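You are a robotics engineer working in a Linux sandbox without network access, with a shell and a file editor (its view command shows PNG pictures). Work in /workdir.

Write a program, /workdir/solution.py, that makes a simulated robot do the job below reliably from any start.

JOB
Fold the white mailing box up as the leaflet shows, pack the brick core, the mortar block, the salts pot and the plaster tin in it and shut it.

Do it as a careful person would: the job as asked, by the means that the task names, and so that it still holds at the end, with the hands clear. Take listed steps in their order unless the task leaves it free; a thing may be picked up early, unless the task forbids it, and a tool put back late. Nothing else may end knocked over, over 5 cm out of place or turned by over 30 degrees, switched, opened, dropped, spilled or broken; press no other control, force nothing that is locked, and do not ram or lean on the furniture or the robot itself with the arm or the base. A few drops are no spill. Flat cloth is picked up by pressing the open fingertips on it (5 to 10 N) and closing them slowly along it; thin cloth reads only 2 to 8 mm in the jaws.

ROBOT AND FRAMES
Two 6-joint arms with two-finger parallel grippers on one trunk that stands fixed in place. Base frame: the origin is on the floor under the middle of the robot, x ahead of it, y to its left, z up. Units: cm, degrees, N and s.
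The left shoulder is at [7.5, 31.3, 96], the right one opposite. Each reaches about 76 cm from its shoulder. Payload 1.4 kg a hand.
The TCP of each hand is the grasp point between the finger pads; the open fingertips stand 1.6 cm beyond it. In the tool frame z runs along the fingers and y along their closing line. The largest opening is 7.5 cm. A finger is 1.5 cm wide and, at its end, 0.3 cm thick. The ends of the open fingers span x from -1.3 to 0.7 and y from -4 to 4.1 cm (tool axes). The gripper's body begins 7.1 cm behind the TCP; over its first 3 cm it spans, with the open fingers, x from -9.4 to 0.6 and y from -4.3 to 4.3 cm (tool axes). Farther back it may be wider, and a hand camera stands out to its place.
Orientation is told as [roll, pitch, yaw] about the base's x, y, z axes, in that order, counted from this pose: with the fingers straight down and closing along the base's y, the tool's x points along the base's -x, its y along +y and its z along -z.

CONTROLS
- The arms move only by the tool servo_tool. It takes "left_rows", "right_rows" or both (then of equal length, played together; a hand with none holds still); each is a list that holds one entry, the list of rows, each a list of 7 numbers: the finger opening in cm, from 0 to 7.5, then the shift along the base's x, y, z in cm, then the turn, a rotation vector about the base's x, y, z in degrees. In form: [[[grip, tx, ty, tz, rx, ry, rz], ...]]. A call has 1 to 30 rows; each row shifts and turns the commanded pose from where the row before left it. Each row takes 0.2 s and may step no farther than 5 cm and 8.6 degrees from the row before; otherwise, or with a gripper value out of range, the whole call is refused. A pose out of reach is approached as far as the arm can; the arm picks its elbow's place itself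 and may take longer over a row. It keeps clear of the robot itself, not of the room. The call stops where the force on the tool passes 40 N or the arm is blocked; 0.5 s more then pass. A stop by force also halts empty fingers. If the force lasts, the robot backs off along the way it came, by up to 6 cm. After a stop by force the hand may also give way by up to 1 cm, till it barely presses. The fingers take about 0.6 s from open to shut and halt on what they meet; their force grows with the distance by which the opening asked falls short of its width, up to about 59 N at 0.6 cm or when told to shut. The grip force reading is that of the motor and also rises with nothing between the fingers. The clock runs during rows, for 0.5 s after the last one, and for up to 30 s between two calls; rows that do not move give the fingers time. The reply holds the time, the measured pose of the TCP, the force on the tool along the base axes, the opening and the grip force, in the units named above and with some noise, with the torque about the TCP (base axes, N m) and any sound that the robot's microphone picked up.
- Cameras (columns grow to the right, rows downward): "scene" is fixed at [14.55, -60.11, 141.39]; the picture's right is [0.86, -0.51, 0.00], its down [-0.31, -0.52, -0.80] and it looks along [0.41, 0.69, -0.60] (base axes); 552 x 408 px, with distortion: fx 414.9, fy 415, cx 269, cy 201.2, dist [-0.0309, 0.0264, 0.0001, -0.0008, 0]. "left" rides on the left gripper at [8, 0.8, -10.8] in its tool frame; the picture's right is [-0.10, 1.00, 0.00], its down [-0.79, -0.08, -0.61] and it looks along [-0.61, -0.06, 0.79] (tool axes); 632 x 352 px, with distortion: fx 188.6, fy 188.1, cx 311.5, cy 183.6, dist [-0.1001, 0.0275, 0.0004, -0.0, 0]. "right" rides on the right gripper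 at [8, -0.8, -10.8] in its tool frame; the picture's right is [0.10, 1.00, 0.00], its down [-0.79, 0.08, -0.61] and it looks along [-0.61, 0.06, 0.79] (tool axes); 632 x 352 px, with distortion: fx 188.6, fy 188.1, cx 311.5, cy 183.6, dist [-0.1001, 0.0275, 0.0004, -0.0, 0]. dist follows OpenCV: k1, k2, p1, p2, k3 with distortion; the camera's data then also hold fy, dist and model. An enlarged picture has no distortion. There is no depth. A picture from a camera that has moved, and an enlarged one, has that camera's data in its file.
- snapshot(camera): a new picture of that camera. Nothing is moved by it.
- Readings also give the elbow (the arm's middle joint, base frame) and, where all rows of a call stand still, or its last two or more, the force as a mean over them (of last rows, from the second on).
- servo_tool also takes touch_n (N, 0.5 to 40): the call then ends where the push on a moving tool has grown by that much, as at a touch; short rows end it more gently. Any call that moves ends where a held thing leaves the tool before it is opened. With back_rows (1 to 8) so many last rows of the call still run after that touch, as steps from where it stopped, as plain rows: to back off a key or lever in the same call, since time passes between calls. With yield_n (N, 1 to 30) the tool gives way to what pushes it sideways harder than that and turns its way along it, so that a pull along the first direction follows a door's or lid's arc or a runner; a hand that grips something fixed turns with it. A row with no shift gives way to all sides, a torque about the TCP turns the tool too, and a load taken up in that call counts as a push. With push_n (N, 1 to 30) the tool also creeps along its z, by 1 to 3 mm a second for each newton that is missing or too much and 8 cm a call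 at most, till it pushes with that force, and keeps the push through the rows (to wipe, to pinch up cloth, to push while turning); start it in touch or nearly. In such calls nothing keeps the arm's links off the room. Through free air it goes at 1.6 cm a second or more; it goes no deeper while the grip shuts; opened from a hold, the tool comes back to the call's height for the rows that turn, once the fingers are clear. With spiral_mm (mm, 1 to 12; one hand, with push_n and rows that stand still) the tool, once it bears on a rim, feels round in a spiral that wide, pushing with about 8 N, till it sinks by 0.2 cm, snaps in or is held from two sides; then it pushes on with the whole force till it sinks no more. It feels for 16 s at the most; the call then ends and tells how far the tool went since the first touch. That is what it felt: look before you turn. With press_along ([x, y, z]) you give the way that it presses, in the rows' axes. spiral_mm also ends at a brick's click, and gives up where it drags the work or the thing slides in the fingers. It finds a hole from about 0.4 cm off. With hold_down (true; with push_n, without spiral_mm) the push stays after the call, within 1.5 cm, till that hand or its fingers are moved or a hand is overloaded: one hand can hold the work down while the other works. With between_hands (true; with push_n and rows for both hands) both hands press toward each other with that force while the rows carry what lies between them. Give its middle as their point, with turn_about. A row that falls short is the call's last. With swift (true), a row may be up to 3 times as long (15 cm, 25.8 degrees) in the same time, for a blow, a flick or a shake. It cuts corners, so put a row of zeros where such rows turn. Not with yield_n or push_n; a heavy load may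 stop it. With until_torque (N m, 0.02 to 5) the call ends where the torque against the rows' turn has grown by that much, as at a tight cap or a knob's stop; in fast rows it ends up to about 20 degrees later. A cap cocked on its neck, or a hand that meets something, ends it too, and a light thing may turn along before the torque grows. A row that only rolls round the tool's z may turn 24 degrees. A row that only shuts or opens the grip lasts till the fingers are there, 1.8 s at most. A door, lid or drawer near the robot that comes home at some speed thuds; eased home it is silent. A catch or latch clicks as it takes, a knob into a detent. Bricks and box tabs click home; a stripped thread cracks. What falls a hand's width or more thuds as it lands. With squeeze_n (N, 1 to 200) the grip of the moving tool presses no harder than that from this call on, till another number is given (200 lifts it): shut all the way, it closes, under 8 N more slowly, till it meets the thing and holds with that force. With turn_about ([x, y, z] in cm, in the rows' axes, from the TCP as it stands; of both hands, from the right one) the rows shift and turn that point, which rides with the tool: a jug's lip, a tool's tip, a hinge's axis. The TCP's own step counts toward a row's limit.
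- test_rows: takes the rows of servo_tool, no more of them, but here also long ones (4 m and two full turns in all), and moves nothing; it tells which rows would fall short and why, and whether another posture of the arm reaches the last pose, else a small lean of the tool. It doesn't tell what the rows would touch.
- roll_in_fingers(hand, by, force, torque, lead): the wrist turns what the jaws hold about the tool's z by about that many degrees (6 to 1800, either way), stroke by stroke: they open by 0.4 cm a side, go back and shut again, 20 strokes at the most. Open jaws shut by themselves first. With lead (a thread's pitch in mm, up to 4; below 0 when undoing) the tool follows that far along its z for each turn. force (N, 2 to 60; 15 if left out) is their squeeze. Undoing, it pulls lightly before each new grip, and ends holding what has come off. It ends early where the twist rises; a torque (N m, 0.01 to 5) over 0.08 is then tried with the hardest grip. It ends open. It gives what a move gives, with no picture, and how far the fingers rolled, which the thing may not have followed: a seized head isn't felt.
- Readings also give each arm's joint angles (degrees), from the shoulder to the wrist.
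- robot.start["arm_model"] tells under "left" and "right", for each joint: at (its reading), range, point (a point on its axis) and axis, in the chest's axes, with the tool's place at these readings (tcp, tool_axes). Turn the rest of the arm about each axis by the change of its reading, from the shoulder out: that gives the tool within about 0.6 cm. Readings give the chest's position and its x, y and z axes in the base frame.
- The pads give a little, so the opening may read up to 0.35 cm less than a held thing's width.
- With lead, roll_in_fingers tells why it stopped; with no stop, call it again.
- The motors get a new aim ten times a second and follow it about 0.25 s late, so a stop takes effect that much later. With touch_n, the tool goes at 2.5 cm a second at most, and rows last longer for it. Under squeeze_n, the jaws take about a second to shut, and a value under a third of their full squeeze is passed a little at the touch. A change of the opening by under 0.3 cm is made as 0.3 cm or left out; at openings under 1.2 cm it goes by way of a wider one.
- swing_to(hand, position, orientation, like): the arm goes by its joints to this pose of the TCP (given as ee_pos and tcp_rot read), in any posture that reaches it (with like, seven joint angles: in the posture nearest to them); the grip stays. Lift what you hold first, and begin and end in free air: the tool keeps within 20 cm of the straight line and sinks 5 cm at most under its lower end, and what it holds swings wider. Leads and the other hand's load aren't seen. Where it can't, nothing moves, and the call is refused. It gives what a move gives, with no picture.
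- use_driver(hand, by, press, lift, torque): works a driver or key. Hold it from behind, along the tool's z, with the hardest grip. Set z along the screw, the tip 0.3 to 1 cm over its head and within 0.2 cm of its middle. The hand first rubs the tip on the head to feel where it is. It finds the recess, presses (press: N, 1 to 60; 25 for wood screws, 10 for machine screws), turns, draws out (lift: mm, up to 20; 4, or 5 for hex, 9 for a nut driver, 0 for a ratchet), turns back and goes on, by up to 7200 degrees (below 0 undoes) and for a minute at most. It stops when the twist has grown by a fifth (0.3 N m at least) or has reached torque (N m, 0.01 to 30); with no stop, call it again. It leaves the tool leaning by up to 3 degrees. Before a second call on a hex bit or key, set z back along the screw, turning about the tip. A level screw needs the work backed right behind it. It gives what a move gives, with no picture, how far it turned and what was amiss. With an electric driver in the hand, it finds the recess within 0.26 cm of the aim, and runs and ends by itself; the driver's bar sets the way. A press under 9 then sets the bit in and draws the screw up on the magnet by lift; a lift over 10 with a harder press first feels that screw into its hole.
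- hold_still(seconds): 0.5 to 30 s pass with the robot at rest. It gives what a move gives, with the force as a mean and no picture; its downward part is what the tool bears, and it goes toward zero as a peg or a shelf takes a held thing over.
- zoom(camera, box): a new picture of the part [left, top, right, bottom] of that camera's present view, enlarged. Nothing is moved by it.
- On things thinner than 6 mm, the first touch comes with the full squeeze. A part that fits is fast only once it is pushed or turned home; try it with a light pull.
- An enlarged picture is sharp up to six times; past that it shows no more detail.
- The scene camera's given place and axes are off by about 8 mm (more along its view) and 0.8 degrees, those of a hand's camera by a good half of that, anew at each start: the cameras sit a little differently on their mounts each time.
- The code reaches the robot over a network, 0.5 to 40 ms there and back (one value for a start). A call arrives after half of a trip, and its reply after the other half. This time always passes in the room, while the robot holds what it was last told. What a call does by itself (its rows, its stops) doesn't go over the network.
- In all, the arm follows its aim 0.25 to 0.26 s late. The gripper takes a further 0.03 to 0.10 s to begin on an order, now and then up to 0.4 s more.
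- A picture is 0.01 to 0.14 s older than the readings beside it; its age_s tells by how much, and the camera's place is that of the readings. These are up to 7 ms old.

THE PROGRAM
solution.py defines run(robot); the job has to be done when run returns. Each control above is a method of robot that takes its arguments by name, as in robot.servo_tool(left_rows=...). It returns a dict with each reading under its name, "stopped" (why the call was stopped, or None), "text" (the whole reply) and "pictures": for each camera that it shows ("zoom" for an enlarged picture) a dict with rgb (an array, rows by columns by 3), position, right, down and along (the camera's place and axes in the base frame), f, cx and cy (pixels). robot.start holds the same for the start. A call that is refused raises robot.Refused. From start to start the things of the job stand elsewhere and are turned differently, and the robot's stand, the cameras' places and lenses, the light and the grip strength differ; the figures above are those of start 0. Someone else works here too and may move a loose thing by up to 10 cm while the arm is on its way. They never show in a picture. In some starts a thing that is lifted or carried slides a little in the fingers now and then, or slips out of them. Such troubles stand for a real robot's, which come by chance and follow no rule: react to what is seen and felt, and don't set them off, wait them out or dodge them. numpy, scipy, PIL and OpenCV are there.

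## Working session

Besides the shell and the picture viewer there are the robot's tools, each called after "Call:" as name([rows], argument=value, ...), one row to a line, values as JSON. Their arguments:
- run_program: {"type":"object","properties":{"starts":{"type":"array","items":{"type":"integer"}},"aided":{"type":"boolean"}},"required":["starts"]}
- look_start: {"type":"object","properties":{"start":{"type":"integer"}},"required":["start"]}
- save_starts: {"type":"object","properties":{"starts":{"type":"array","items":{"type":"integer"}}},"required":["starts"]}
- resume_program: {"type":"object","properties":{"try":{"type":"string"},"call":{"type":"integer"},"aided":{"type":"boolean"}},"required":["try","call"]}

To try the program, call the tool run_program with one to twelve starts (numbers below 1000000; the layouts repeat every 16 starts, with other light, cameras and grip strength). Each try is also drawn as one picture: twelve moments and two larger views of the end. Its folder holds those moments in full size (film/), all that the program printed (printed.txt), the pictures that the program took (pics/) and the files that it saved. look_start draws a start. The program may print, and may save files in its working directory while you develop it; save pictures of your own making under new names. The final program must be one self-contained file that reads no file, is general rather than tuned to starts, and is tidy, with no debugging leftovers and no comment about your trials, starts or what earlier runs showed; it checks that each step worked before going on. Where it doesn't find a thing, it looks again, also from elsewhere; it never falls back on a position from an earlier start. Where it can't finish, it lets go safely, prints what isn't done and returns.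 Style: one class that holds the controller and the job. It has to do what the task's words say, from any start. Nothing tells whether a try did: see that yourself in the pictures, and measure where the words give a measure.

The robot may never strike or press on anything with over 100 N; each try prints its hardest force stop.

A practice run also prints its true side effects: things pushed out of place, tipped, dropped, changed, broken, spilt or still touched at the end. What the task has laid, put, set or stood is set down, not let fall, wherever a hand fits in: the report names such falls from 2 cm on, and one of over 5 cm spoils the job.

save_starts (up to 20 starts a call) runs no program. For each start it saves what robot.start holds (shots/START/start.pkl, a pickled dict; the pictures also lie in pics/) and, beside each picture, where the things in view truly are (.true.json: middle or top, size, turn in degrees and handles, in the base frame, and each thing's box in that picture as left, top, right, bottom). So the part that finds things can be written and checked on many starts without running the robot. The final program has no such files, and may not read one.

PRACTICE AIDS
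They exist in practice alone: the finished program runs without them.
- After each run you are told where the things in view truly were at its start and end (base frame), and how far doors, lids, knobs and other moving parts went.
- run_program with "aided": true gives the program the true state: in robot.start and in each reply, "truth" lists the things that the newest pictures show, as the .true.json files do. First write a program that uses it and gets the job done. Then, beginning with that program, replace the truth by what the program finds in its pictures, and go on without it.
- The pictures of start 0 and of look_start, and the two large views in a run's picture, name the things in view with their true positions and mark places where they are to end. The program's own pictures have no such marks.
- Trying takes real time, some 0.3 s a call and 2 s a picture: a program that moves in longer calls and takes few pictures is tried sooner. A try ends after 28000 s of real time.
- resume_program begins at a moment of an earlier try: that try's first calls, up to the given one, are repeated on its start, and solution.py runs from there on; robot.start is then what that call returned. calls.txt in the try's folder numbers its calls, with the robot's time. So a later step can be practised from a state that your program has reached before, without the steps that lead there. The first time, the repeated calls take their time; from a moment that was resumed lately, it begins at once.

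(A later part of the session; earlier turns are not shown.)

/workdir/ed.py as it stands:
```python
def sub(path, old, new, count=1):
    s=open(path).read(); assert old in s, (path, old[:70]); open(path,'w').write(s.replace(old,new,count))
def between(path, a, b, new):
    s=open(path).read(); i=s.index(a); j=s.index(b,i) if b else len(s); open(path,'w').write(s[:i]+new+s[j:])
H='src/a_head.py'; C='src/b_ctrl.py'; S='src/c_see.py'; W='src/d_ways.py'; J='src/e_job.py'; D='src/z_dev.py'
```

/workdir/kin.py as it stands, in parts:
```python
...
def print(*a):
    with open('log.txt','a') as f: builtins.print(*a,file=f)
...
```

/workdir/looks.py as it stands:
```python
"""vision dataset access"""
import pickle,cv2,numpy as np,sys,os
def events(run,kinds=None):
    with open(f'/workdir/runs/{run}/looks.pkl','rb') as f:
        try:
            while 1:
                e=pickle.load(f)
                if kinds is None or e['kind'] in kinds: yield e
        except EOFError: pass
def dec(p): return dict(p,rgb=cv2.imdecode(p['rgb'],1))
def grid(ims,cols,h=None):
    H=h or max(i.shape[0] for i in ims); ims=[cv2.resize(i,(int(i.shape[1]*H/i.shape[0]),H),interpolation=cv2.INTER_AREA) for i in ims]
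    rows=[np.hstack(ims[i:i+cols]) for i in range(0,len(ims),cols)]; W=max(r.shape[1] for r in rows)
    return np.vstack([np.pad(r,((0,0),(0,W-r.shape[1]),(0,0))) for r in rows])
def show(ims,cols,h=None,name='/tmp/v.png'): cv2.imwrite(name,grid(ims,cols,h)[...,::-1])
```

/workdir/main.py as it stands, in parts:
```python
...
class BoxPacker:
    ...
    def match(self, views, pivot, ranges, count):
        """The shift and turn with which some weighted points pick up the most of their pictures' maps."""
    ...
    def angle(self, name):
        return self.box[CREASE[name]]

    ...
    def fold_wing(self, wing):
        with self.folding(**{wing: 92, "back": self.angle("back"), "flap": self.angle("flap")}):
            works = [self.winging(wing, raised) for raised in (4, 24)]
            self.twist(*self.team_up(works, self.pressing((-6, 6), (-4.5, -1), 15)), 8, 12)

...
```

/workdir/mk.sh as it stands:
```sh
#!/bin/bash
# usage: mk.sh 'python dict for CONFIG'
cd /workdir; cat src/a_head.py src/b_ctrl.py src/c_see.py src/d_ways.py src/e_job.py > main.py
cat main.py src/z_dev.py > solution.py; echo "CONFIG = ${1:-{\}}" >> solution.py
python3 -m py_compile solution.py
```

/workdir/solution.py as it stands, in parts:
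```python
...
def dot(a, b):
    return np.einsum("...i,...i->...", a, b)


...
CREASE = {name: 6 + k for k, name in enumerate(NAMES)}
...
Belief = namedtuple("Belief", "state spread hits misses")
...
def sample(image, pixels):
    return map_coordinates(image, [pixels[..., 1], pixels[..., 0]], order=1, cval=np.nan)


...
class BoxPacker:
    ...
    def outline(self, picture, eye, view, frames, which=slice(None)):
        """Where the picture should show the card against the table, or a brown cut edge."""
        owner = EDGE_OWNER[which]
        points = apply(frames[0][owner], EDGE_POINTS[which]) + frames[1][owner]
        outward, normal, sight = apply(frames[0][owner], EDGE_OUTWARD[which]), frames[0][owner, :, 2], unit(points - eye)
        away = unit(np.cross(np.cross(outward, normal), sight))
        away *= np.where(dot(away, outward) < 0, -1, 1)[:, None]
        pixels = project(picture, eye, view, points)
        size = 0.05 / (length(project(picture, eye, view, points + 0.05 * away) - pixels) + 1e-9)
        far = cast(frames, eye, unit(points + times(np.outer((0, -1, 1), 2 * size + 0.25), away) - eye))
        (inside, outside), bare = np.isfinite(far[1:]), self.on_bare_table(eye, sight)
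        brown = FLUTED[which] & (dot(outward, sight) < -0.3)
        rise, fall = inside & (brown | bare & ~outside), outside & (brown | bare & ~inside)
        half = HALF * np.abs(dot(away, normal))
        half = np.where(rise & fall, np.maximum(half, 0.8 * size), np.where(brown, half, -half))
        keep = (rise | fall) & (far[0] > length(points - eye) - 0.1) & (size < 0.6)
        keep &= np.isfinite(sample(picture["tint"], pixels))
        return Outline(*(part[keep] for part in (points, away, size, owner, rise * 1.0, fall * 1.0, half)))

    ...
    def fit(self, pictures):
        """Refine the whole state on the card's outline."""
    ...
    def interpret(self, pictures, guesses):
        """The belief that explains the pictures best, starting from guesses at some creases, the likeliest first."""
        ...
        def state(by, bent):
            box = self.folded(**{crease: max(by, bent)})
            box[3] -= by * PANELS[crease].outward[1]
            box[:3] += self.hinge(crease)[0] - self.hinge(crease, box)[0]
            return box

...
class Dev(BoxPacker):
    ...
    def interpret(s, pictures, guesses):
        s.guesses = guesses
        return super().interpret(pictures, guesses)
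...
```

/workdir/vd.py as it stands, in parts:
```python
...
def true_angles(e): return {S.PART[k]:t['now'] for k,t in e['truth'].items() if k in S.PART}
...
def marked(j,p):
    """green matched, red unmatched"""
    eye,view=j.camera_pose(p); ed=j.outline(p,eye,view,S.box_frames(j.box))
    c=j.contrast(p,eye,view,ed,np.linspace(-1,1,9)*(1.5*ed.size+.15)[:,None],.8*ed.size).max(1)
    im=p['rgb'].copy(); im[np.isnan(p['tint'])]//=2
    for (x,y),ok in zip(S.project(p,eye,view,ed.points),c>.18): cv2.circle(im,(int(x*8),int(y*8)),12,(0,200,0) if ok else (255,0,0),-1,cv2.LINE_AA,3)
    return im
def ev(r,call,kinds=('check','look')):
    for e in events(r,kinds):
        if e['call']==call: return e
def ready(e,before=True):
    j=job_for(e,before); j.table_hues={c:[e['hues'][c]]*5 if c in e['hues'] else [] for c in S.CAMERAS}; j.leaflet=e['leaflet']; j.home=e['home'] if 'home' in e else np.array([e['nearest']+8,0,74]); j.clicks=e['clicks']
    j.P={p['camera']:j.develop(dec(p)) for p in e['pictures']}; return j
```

```bash
cd /workdir; cat > _b.py <<'E'
import re,glob,numpy as np
for f in sorted(glob.glob('runs/07[34]_start*/log.txt')):
    out={}
    for sec in re.split(r'\n== ',open(f).read()):
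        m=re.match(r'\d+ raise_side side(.)',sec)
        if not m: continue
        part=re.split(r' plan [\d.]+ [lr]\{place:\S+ slant:\S+ spin',sec)[0]
        pl=re.findall(r' (?:plan|then) ([\d.]+) ([lr])\{place:(\S+) slant:(\S+) flip:(\S+)\} [lr]\{u:(\S+) v:(\S+) heading:(\S+) lean:(\S+) effort:(\S+)\}',part)
        if not pl: continue
        a=re.findall(r'seen.* s\%s=(-?\d+)'%m[1],part)
        c,h,place,slant,*_,eff=pl[-1]
        why='STOP' if 'stopped' in part else 'SB' if 'setback' in part else ''
        out.setdefault(m[1],[]).append(f"{h}{float(c):.0f}/{float(slant):.0f}>{a[-1] if a else '?'}{why}")
    print(f[5:8],f[14:].split('/')[0],*[k+': '+' '.join(v)+' |' for k,v in out.items()])
E
python3 _b.py
```

```text
073 100 -: l4/-15>21 l6/-17>31 | +: r4/-26>6 r6/-24>28 |
073 101 -: r3/27>21 | +: l5/19>2 l5/21>19 |
073 102 -: r2/14>1 r4/19>21 | +: l3/18>0 l4/22>4 l4/25>25 |
073 103 -: l5/-22>29 | +: l4/16>28 |
073 104 +: l3/15>23 | -: r4/28>1 r3/25>25 |
073 105 +: l1/10>22 | -: r3/21>26 |
073 107 -: l4/-19>3 l2/-18>21 | +: r5/-22>19 |
073 110 -: r4/20>15 | +: l4/21>-1 l5/13>21 |
073 111 -: r3/19>12 r5/8>37 |
073 96 -: r3/20>1 r4/25>0 r5/24>23 | +: l5/18>2STOP l3/15>2STOP l4/19>0STOP l4/14>0 l4/0>21 |
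073 97 -: r4/29>24 | +: l3/20>3 l4/23>5STOP l4/20>25 |
073 99 -: l3/-19>25 | +: r3/-19>1 r5/-29>1 r4/-23>1 r4/-18>13 r7/-18>30 |
074 111 -: r2/15>14 | +: l4/27>22 |
074 112 -: r3/26>22 | +: l5/18>20 |
074 113 -: r4/29>23 | +: l5/28>20 |
074 114 +: l2/14>20 | -: r3/17>2 r4/22>1 r4/25>1 r4/19>25 |
074 115 -: l4/-9>12 l7/-13>61 | +: r5/-25>7 r7/-19>27 |
074 117 -: r3/20>29 | +: l5/20>19 |
074 118 -: r2/24>22 | +: l2/18>24 |
074 121 +: l5/12>0STOP l1/9>26 | -: r3/9>28 |
074 122 +: l3/-11>1 l4/-13>27 | -: r5/-23>0 r4/-29>1 r4/-23>-0 r4/-9>24 |
074 124 -: r3/15>24 | +: l3/23>1 l4/26>22 |
074 125 -: l5/-19>1 l3/-20>16 l7/-6>32 | +: r4/-29>1 r5/-29>2 r4/-25>1 r6/-25>0 r6/-11>17 |
074 126 -: r3/22>0STOP r3/27>1 r5/22>25 | +: l5/28>0 l6/29>3 l5/24>3 l5/16>3 l5/13>25 |
```

```bash
cd /workdir; for r in runs/074_start*; do [ $r = runs/074_start115 ] && continue; awk -v r=${r: -3} '/^== .*raise_back/{p=1} /^==/{s=$2" "$3" "$4" "($5~/AGAIN/?$5:"")} p&&(/WRONG/||/POOR/||/setback/||/stopped/||/YAW/){print r,s,$0}' $r/log.txt | cut -c1-150; done | head -90
```

```text
111 11 fold_wing wing-   c511 seen 58-5 all 456-126 w-=94 WRONG flap=27/-8 
111 12 fold_flap flap   c535 seen 20-9 all 558-42 flap=11 WRONG flap=11/-8 
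111 18 shut lid   c718 seen 0-3 all 362-27 lid=93 flap=86 w+=96 WRONG be-=83/90 
111 18 shut lid   c723 seen 2-1 all 425-18 lid=94 flap=86 w+=96 WRONG be-=83/90 
111 18 shut lid   c728 seen 2-2 all 491-53 lid=94 flap=86 w+=96 WRONG be-=83/90 
112 11 fold_wing wing+   c573 seen 11-8 all 544-117 w+=94 WRONG flap=-0/-7 
112 12 fold_wing wing-   c621 seen 38-1 all 595-103 w-=96 WRONG flap=-0/-7 
112 18 shut lid   c780 seen 88-2 all 541-26 lid=95 flap=86 w+=94 WRONG be+=83/90 
113 11 fold_wing wing+   c474 POOR FIT 243-150
113 11 fold_wing wing+   c491 seen 2-2 all 335-164 w+=46 WRONG w+=46/91 
113 12 fold_wing wing+ AGAIN2  c523 seen 10-6 all 423-106 w+=92 WRONG flap=1/-7 
113 13 fold_wing wing-   c546 seen 592-102 all 592-102 WRONG flap=3/-7 
113 13 fold_wing wing-   c572 seen 2-3 all 438-147 w-=46 WRONG w-=46/95 
113 13 fold_wing wing-   c577 seen 26-2 all 553-53 w-=98 WRONG flap=-1/-7 
113 19 shut lid   c716 setback the card didn't move as it should
113 20 shut lid AGAIN2  c724 POOR FIT 254-171
113 20 shut lid AGAIN2  c776 seen 38-0 all 418-114 lid=96 flap=86 w+=94 WRONG be-=83/90 
114 14 fold_wing wing+ AGAIN2  c578 seen 43-13 all 448-42 w+=95 WRONG flap=0/-7 
117 11 fold_wing wing+   c552 POOR FIT 222-173
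117 12 fold_wing wing-   c618 seen 2-2 all 502-230 w-=-0 WRONG w-=-0/94 
122 15 fold_wing wing+   c633 seen 48-4 all 636-118 w+=52 WRONG w+=52/95 
122 16 fold_wing wing+ AGAIN2  c658 seen 1-0 all 519-88 w+=114 WRONG w+=114/94 WRONG flap=-8/-1 
122 17 fold_wing wing-   c690 seen 30-14 all 561-178 w-=91 WRONG flap=0/-9 
122 18 fold_wing wing- AGAIN2  c715 seen 29-14 all 510-103 w-=90 WRONG flap=0/-9 
122 21 pack mortar   c765 setback the mortar block isn't there
122 25 shut lid   c913 seen 99-4 all 511-54 lid=94 flap=86 w+=96 WRONG be-=82/90 
124 11 fold_wing wing+   c504 POOR FIT 167-171
124 12 fold_wing wing-   c573 seen 2-0 all 388-57 w-=132 WRONG w-=132/94 
124 18 shut lid   c756 seen 41-6 all 434-98 lid=93 flap=86 w+=95 WRONG be-=83/90 
125 19 fold_wing wing+   c775 seen 21-8 all 550-125 w+=94 WRONG flap=-2/-8 
126 17 fold_wing wing+ AGAIN2  c624 seen 36-1 all 448-93 w+=90 WRONG flap=-0/-8 
126 18 fold_wing wing-   c643 seen 543-212 all 543-212 WRONG flap=-1/-8 
126 18 fold_wing wing-   c670 seen 24-3 all 540-112 w-=96 WRONG flap=7/-8 
126 21 pack mortar   c733 setback the mortar block isn't in the fingers as it should be
126 22 pack mortar   c751 setback the mortar block isn't there
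```

```bash
cd /workdir; cat v3.py; cat vd.py | sed -n 45,80p; python3 v3.py 074_117:618
```

```text
"""v3.py run:call ... : estimate (top row) and truth (bottom row)"""
from vd import *
ims=[]
for a in sys.argv[1:]:
    r,c=a.split(':'); r=r.replace('_','_start'); e=ev(r,int(c)); j=ready(e,False)
    ims+=[marked(j,p) for p in j.P.values()]
    for n,v in e['angles'].items(): j.box[S.CREASE[n]]=v
    ims+=[marked(j,p) for p in j.P.values()]
show(ims,len(j.P),300)
    c=j.contrast(p,eye,view,ed,np.linspace(-1,1,9)*(1.5*ed.size+.15)[:,None],.8*ed.size).max(1)
    im=p['rgb'].copy(); im[np.isnan(p['tint'])]//=2
    for (x,y),ok in zip(S.project(p,eye,view,ed.points),c>.18): cv2.circle(im,(int(x*8),int(y*8)),12,(0,200,0) if ok else (255,0,0),-1,cv2.LINE_AA,3)
    return im
def ev(r,call,kinds=('check','look')):
    for e in events(r,kinds):
        if e['call']==call: return e
def ready(e,before=True):
    j=job_for(e,before); j.table_hues={c:[e['hues'][c]]*5 if c in e['hues'] else [] for c in S.CAMERAS}; j.leaflet=e['leaflet']; j.home=e['home'] if 'home' in e else np.array([e['nearest']+8,0,74]); j.clicks=e['clicks']
    j.P={p['camera']:j.develop(dec(p)) for p in e['pictures']}; return j
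```

View /tmp/v.png

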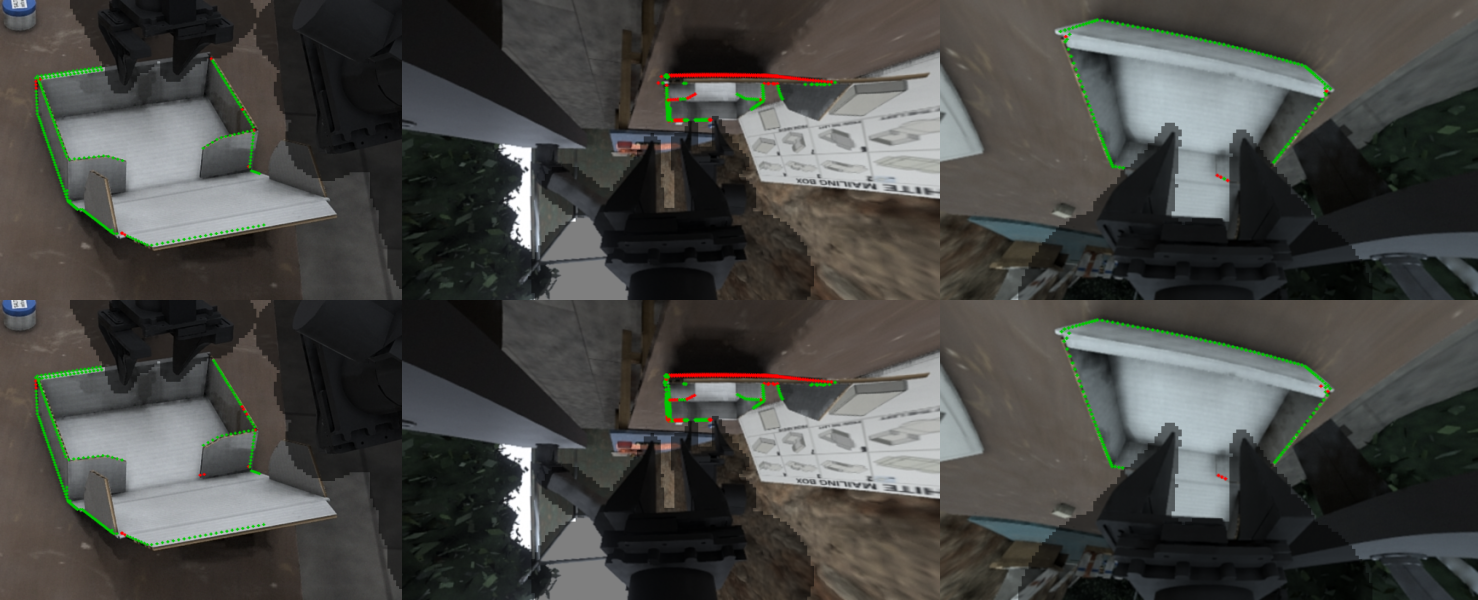

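```bash
cd /workdir; sed -n 1,16p vd.py; cat > _b.py <<'E'
from vd import *
e=ev('074_start117',618); j=ready(e,False)
ims=[]
for c,p in j.P.items():
    ims.append(p['rgb'])
for c,p in j.P.items():
    t=p['tint']; im=np.uint8(np.nan_to_num(t,nan=.5)[...,None]*255*np.ones(3)); b=p['colour'][...,0]
    im[b<-0.7]=(255,255,0); im[b<-1.0]=(255,0,0); im[b<-1.4]=(0,0,255); ims.append(im)
e=ev('074_start124',504); j=ready(e,False)
for c,p in j.P.items():
    ims.append(marked(j,p))
    t=p['tint']; im=np.uint8(np.nan_to_num(t,nan=.5)[...,None]*255*np.ones(3)); b=p['colour'][...,0]
    im[b<-0.7]=(255,255,0); im[b<-1.0]=(255,0,0); im[b<-1.4]=(0,0,255); ims.append(im)
show(ims,3,260)
E
python3 _b.py
```

```text
"""vision dev helpers"""
import os; os.environ['OMP_NUM_THREADS']=os.environ['OPENBLAS_NUM_THREADS']='1'
from off import S
from looks import *
cv2.setNumThreads(1)
def job_for(e,before=False):
    j=S.BoxPacker.__new__(S.BoxPacker); j.camera_mount=e['mount']; j.state,j.spread=(x.copy() for x in (e['before'] if before else (e['state'],e['spread'])))
    j.places,j.packed,j.headings={},dict(e['packed']),{}; j.held={h:None for h in S.HANDS}; j.random=np.random.default_rng(0); j.clicks=0
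    j.leaflet=(np.eye(3),100*S.X); j.table_hues={c:[] for c in S.CAMERAS}; j.home=np.array([28,0,74.]); return j
def true_angles(e): return {S.PART[k]:t['now'] for k,t in e['truth'].items() if k in S.PART}
def rays_of(j,p,step=2):
    h,w=p['rgb'].shape[:2]; px=np.stack(np.mgrid[:h:step,:w:step][::-1],-1).astype(float)
    K=np.array([[p['f'],0,p['cx']],[0,p.get('fy',p['f']),p['cy']],[0,0,1]])
    xy=cv2.undistortPoints(px.reshape(-1,1,2),K,np.array(p.get('dist',np.zeros(5)),float)).reshape(px.shape)
    eye,view=j.camera_pose(p); return eye,S.unit(np.dstack([xy,np.ones(px.shape[:2])]))@view.T
def draw(j,p,box=None,col=(255,0,0),im=None):
```

View /tmp/v.png

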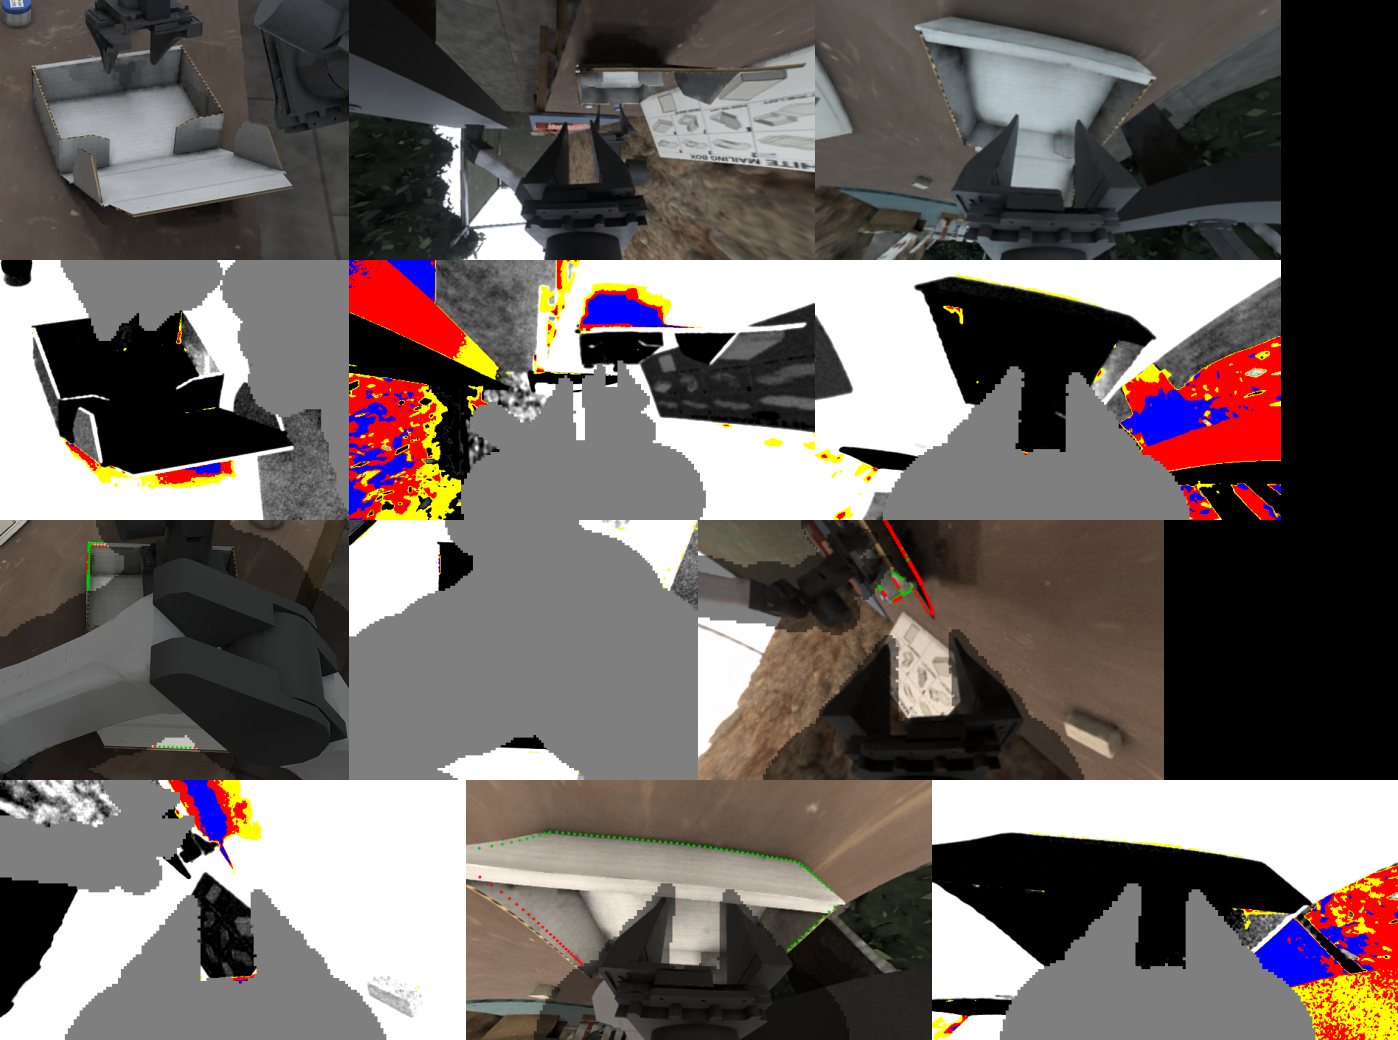

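```bash
cd /workdir; cp solution.py /tmp/sol_old.py; cat > _e1.py <<'E'
from ed import *
sub(S,'''        keep &= np.isfinite(sample(picture["tint"], pixels))
''','''        # A face that looks down is lit by the table alone, and as brown as that.
        keep &= np.isfinite(sample(picture["tint"], pixels)) & (normal[:, 2] * np.sign(dot(normal, sight)) < 0.6)
''')
E
python3 _e1.py; ./mk.sh "{'tries':9}"; cat > _b.py <<'E'
from vd import *
import glob,time
for r in sys.argv[1:]:
    r='074_start'+r
    for e in events(r,('check','look')):
        T=e['angles']; A=true_angles(e)
        if A.get('back',0)<15 or A.get('flap',0)>40: continue
        j=ready(e); P=list(j.P.values())
        b=j.interpret(P,e['guesses']) if e['guesses'] else j.fit(P)
        old=S.Belief(*e['belief'])
        f=lambda b:'%d-%d '%(b.hits.sum(),b.misses.sum())+' '.join('%s=%.0f/%.0f'%(n,b.state[S.BOX][S.CREASE[n]],T[n]) for n in ('back','lid','flap','wing+','wing-') if n in T and abs(b.state[S.BOX][S.CREASE[n]]-T[n])>5)
        if abs(old.misses.sum()-b.misses.sum())>25 or '=' in f(old)+f(b): print(r[9:],e['call'],e['kind'],'OLD',f(old),'| NEW',f(b),flush=True)
E
(python3 _b.py 111 112 113 114 117 > /tmp/a1.txt 2>&1 &  python3 _b.py 118 121 122 124 125 126 > /tmp/a2.txt 2>&1; wait); cat /tmp/a1.txt /tmp/a2.txt
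```

```text
111 450 look OLD 277-128  | NEW 265-67 
111 469 check OLD 574-76 flap=-2/-8 | NEW 574-76 flap=-2/-8
111 473 look OLD 737-64 flap=-2/-8 | NEW 737-64 flap=-2/-8
111 487 check OLD 483-235  | NEW 467-119 flap=-2/-8
111 511 check OLD 456-126 flap=27/-8 | NEW 419-93 flap=-2/-8
111 513 look OLD 225-25 flap=27/-8 | NEW 225-25 flap=27/-8
111 519 look OLD 315-56 flap=28/-8 | NEW 315-56 flap=28/-8
111 535 check OLD 558-42 flap=11/-8 | NEW 558-42 flap=11/-8
111 537 look OLD 204-65 flap=11/-8 | NEW 204-65 flap=11/-8
111 543 look OLD 297-61 flap=0/-8 | NEW 287-66 flap=10/-8
112 554 look OLD 284-146  | NEW 282-75 
112 573 check OLD 544-117 flap=-0/-7 | NEW 482-97 flap=-1/-7
112 621 check OLD 595-103 flap=-0/-7 | NEW 450-85 
112 623 look OLD 257-23 flap=-0/-7 | NEW 257-23 flap=-0/-7
112 629 look OLD 290-133 flap=-0/-7 | NEW 241-113 flap=-0/-7
113 474 check OLD 243-150  | NEW 239-64 
113 491 check OLD 335-164 wing+=46/91 | NEW 312-132 
113 504 look OLD 351-133  | NEW 314-106 
113 523 check OLD 423-106 flap=1/-7 | NEW 423-106 flap=1/-7
113 528 check OLD 374-63 flap=-1/-7 | NEW 374-63 flap=-1/-7
113 532 look OLD 492-85 flap=-2/-7 | NEW 492-85 flap=-2/-7
113 546 check OLD 592-102 flap=3/-7 | NEW 580-100 flap=3/-7
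113 554 look OLD 225-118  | NEW 225-59 
113 572 check OLD 438-147 flap=-1/-7 wing-=46/95 | NEW 389-120 flap=1/-7 wing-=46/95
113 577 check OLD 553-53 flap=-1/-7 | NEW 553-53 flap=-1/-7
113 579 look OLD 276-21 flap=-1/-7 | NEW 276-21 flap=-1/-7
113 585 look OLD 275-131 flap=-1/-7 | NEW 263-65 flap=-1/-7
114 528 look OLD 313-128  | NEW 282-81 
114 573 check OLD 581-101 wing+=89/94 | NEW 581-101 wing+=89/94
114 578 check OLD 448-42 flap=0/-7 | NEW 448-42 flap=0/-7
114 582 look OLD 571-60 flap=0/-7 | NEW 571-60 flap=0/-7
114 632 look OLD 248-93  | NEW 244-48 
117 552 check OLD 222-173  | NEW 208-111 
117 600 look OLD 351-126  | NEW 343-75 
117 618 check OLD 502-230 wing-=-0/94 | NEW 497-129 
117 636 look OLD 392-166  | NEW 377-96 
118 481 look OLD 259-125  | NEW 259-50 
118 555 look OLD 158-69  | NEW 164-19 
121 473 look OLD 281-145  | NEW 273-90 
121 537 check OLD 562-212  | NEW 437-167 flap=4/-1
122 611 look OLD 318-61 flap=6/0 | NEW 316-81 flap=6/0
122 633 check OLD 636-118 wing+=52/95 | NEW 609-88 wing+=52/95
122 635 look OLD 114-7 wing+=52/95 | NEW 114-7 wing+=52/95
122 641 look OLD 360-65 wing+=52/95 | NEW 299-74 wing+=52/95
122 658 check OLD 519-88 flap=-8/-1 wing+=114/94 | NEW 519-88 flap=-8/-1 wing+=114/94
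122 671 look OLD 280-149  | NEW 278-66 
122 690 check OLD 561-178 flap=0/-9 | NEW 506-100 flap=2/-9
122 692 look OLD 117-5 flap=0/-9 | NEW 117-5 flap=0/-9
122 698 look OLD 431-156 flap=0/-9 | NEW 400-104 flap=0/-9
122 715 check OLD 510-103 flap=0/-9 | NEW 510-103 flap=0/-9
122 717 look OLD 262-28 flap=-0/-9 | NEW 262-28 flap=-0/-9
122 723 look OLD 313-93 flap=-0/-9 | NEW 309-47 flap=-0/-9
124 504 check OLD 167-171  | NEW 158-104 
124 573 check OLD 388-57 wing-=132/94 | NEW 387-59 wing-=132/94
124 591 look OLD 376-200  | NEW 362-153 
125 775 check OLD 550-125 flap=-2/-8 | NEW 550-125 flap=-2/-8
125 779 look OLD 742-117 flap=-2/-8 | NEW 742-117 flap=-2/-8
125 794 check OLD 610-171 flap=-2/-8 | NEW 588-137 flap=-2/-8
125 796 look OLD 93-22 flap=-2/-8 | NEW 93-22 flap=-2/-8
125 827 look OLD 453-157  | NEW 423-95 
126 580 look OLD 273-135  | NEW 261-61 
126 599 check OLD 500-121  | NEW 452-62 
126 607 look OLD 341-156  | NEW 314-97 
126 624 check OLD 448-93 flap=-0/-8 | NEW 447-94 flap=-1/-8
126 628 look OLD 581-108 flap=-0/-8 | NEW 581-108 flap=-0/-8
126 643 check OLD 543-212 flap=-1/-8 | NEW 520-105 flap=-0/-8
126 645 look OLD 118-4 flap=-1/-8 | NEW 118-4 flap=-1/-8
126 670 check OLD 540-112 flap=7/-8 | NEW 519-80 flap=-2/-8
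126 672 look OLD 258-26 flap=7/-8 | NEW 258-26 flap=7/-8
126 678 look OLD 305-84 flap=7/-8 | NEW 299-68 flap=7/-8
```

```bash
cd /workdir; python3 - <<'E'
from ed import *
sub(J,'"flap": self.angle("flap")}):','"flap": self.angle("flap") - 3}):')
E
for f in src/[a-e]_*.py; do awk -v f=$f 'length>120{print f":"NR": "length}' $f; done | wc -l; for f in src/[a-e]_*.py; do awk -v f=$f 'length>120{print substr(f,5,1)":"NR": "$0}' $f; done; python3 -m pyflakes main.py 2>&1 | head; python3 - <<'E'
import re,ast
s=open('/workdir/main.py').read(); t=ast.parse(s)
names=[n.name for n in ast.walk(t) if isinstance(n,(ast.FunctionDef,ast.ClassDef))]+[x.id for n in t.body if isinstance(n,ast.Assign) for tt in n.targets for x in ast.walk(tt) if isinstance(x,ast.Name)]
print([n for n in names if len(re.findall(r'\b%s\b'%n,s))<2])
E
```

```text
33
a:241: LOCKED = {"front": 90, "top": 84, "inner": 96, "side+": 90, "side-": 90, "front ear+": 90, "front ear-": 90}  # by the tabs
b:101:             self.call("servo_tool", **{hand + "_rows": [each[first:first + 30]] for hand, each in rows.items()}, **options)
b:127:         gaps = {hand: 0 if self.held[hand] else OPEN if self.reading[hand + "_finger_gap"] > 0.5 else 2.5 for hand in HANDS}
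b:206:         if not self.held[hand] and self.reading[hand + "_finger_gap"] > self.now[hand].gap + 0.18 and self.reading[hand + "_grip_force"] > 15:
b:393:                     ways = ways[:4] + [ways[i] for i in np.linspace(5, len(ways) - 4, 12).round().astype(int)] + ways[-3:]
c:26:         lens = np.array([[picture["f"], 0, picture["cx"]], [0, picture.get("fy", picture["f"]), picture["cy"]], [0, 0, 1]])
c:81:         outward, normal, sight = apply(frames[0][owner], EDGE_OUTWARD[which]), frames[0][owner, :, 2], unit(points - eye)
c:101:         tint = sample(picture["tint"], project(picture, eye, view, edge.points[:, None] + times(at, edge.away[:, None])))
c:121:         doubt = np.sqrt(dot(slopes[:, :-6] @ self.spread, slopes[:, :-6]) + slopes[:, -6:] ** 2 @ shake(picture) ** 2) / size
c:234:         score, shift, heading = self.match(views, TABLE * UP, [(self.box[0] + 15, self.box[0] + 42), (-25, 25), (-25, 25)], 600)
c:242:         """Find a sample near a point by the colour of its top and the contrast at its rims. Tells whether it was found."""
c:259:             wrong = (colour(top[:, None] + 0.72 * spokes) - COLOURS[name]) / (0.35 * np.abs(COLOURS[name]) + (0.2, 0.04, 0.03))
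c:269:         worst, best = self.search(cost, {**ranges, "x": best[0] + np.array([-2, 2]), "y": best[1] + np.array([-2, 2])}, 200, 6, finest=0.1)
c:309:             if any(amiss(best, moved_by(name), 0.3) for name in guess) or "inner" in guess and best.hits[moved_by("inner")].sum() < 25:
c:322:                 best = better(best, consider({**found, **self.scan(pictures, options)}, 5 + 3 * (name == "lid"), self.box[POSE]))
d:42:             ways = [down._replace(p=down.p + shift, force=pull, step=1, box=box) for shift, box in zip(shifts, boxes[1:])]
d:43:             ways += [way._replace(p=way.p + shifts[-1], box=boxes[-1]) for way in (down, close._replace(step=0.5), hover)]
d:103:                               inner(chord) - times(bite + np.interp(t, (55, 85, 135, 152), (0, 0.15, 0.25, 0.2)), out(chord)))
d:108:             ways = [clear._replace(p=clear.p - 5 * clear.R[..., 2], touch=()), clear, ways[0]._replace(force=NONE)] + ways
d:228:             return ways, ((a["lean"] / 50) ** 2 + (a["turn"] / 300) ** 2 + (askew / 15) ** 2 + (a["u"] ** 2 + a["v"] ** 2) / 4
d:280:                 return Way(tip - apply(facing, (0, finger * gap / 2, TIP)), facing @ turn(UP, 180 * (a["flip"] > 0)), gap, force,
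d:281:                            step=0.6, box=self.folded(front=front, top=top, inner=t - top), touch=("front", "top", "inner"))
d:288:                         for front, aim, gap, force in ((first, 57, OPEN, 0.5), (first / 2 + 44, 60, OPEN, 2), (89, 65, 6.2, 3.5))]
d:293:             stages += [stage for stage in ((92, 8, 2), (94, 25, 3.3), (93, 45, 3.5), (91, 65, 3.5), (89, 80, 4), (88, 88, 4.5),
d:294:                                            (88, 100, 5.5), (88, 112, 6), (88, 122, 6), (89, 132, 6), (90, 145, 6), (90, 157, 6),
d:303:                                 90 - np.interp(t, (0, 80), (1, 0)) * (a["lean"] - 24) - np.interp(t, (80, 122, 132, 157), (24, 22, 19, 0)),
d:336:                 aim = np.interp(t, (30, 70), (1, 0)) * (38 - a["lean"]) + np.interp(i, (6, 8, 9, 10, 14, 19), (52, 74, 74, 52, 52, 64))
d:345:                 ways.append(Way(tip - apply(facing, vec(0, gap / 2, TIP)), facing @ turn(UP, 180 * (a["flip"] > 0)), gap,
d:377:                 return against(root + share * (low - root) + self.on_card("base", a["place"], 0) - self.on_card("base", 0, 0), normal, box, *more, step=0.6)
e:358:         """Go over a sample till it is seen to be where it was thought, and take it so that it can go on one of these spots."""
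e:426:             self.pick_up(name, [spot for spot in SPOTS if all(length(spot - other) > 3 for other in self.packed.values())])
e:457:                 self.passed |= {(step, name) for name in names if self.angle(name) >= good or self.tries[step, name] >= 2}
e:458:             steps.extend((step, name) for name in names if self.angle(name) < (enough if (step, name) in self.passed else good))
python3.13: No module named pyflakes
['__init__']
```

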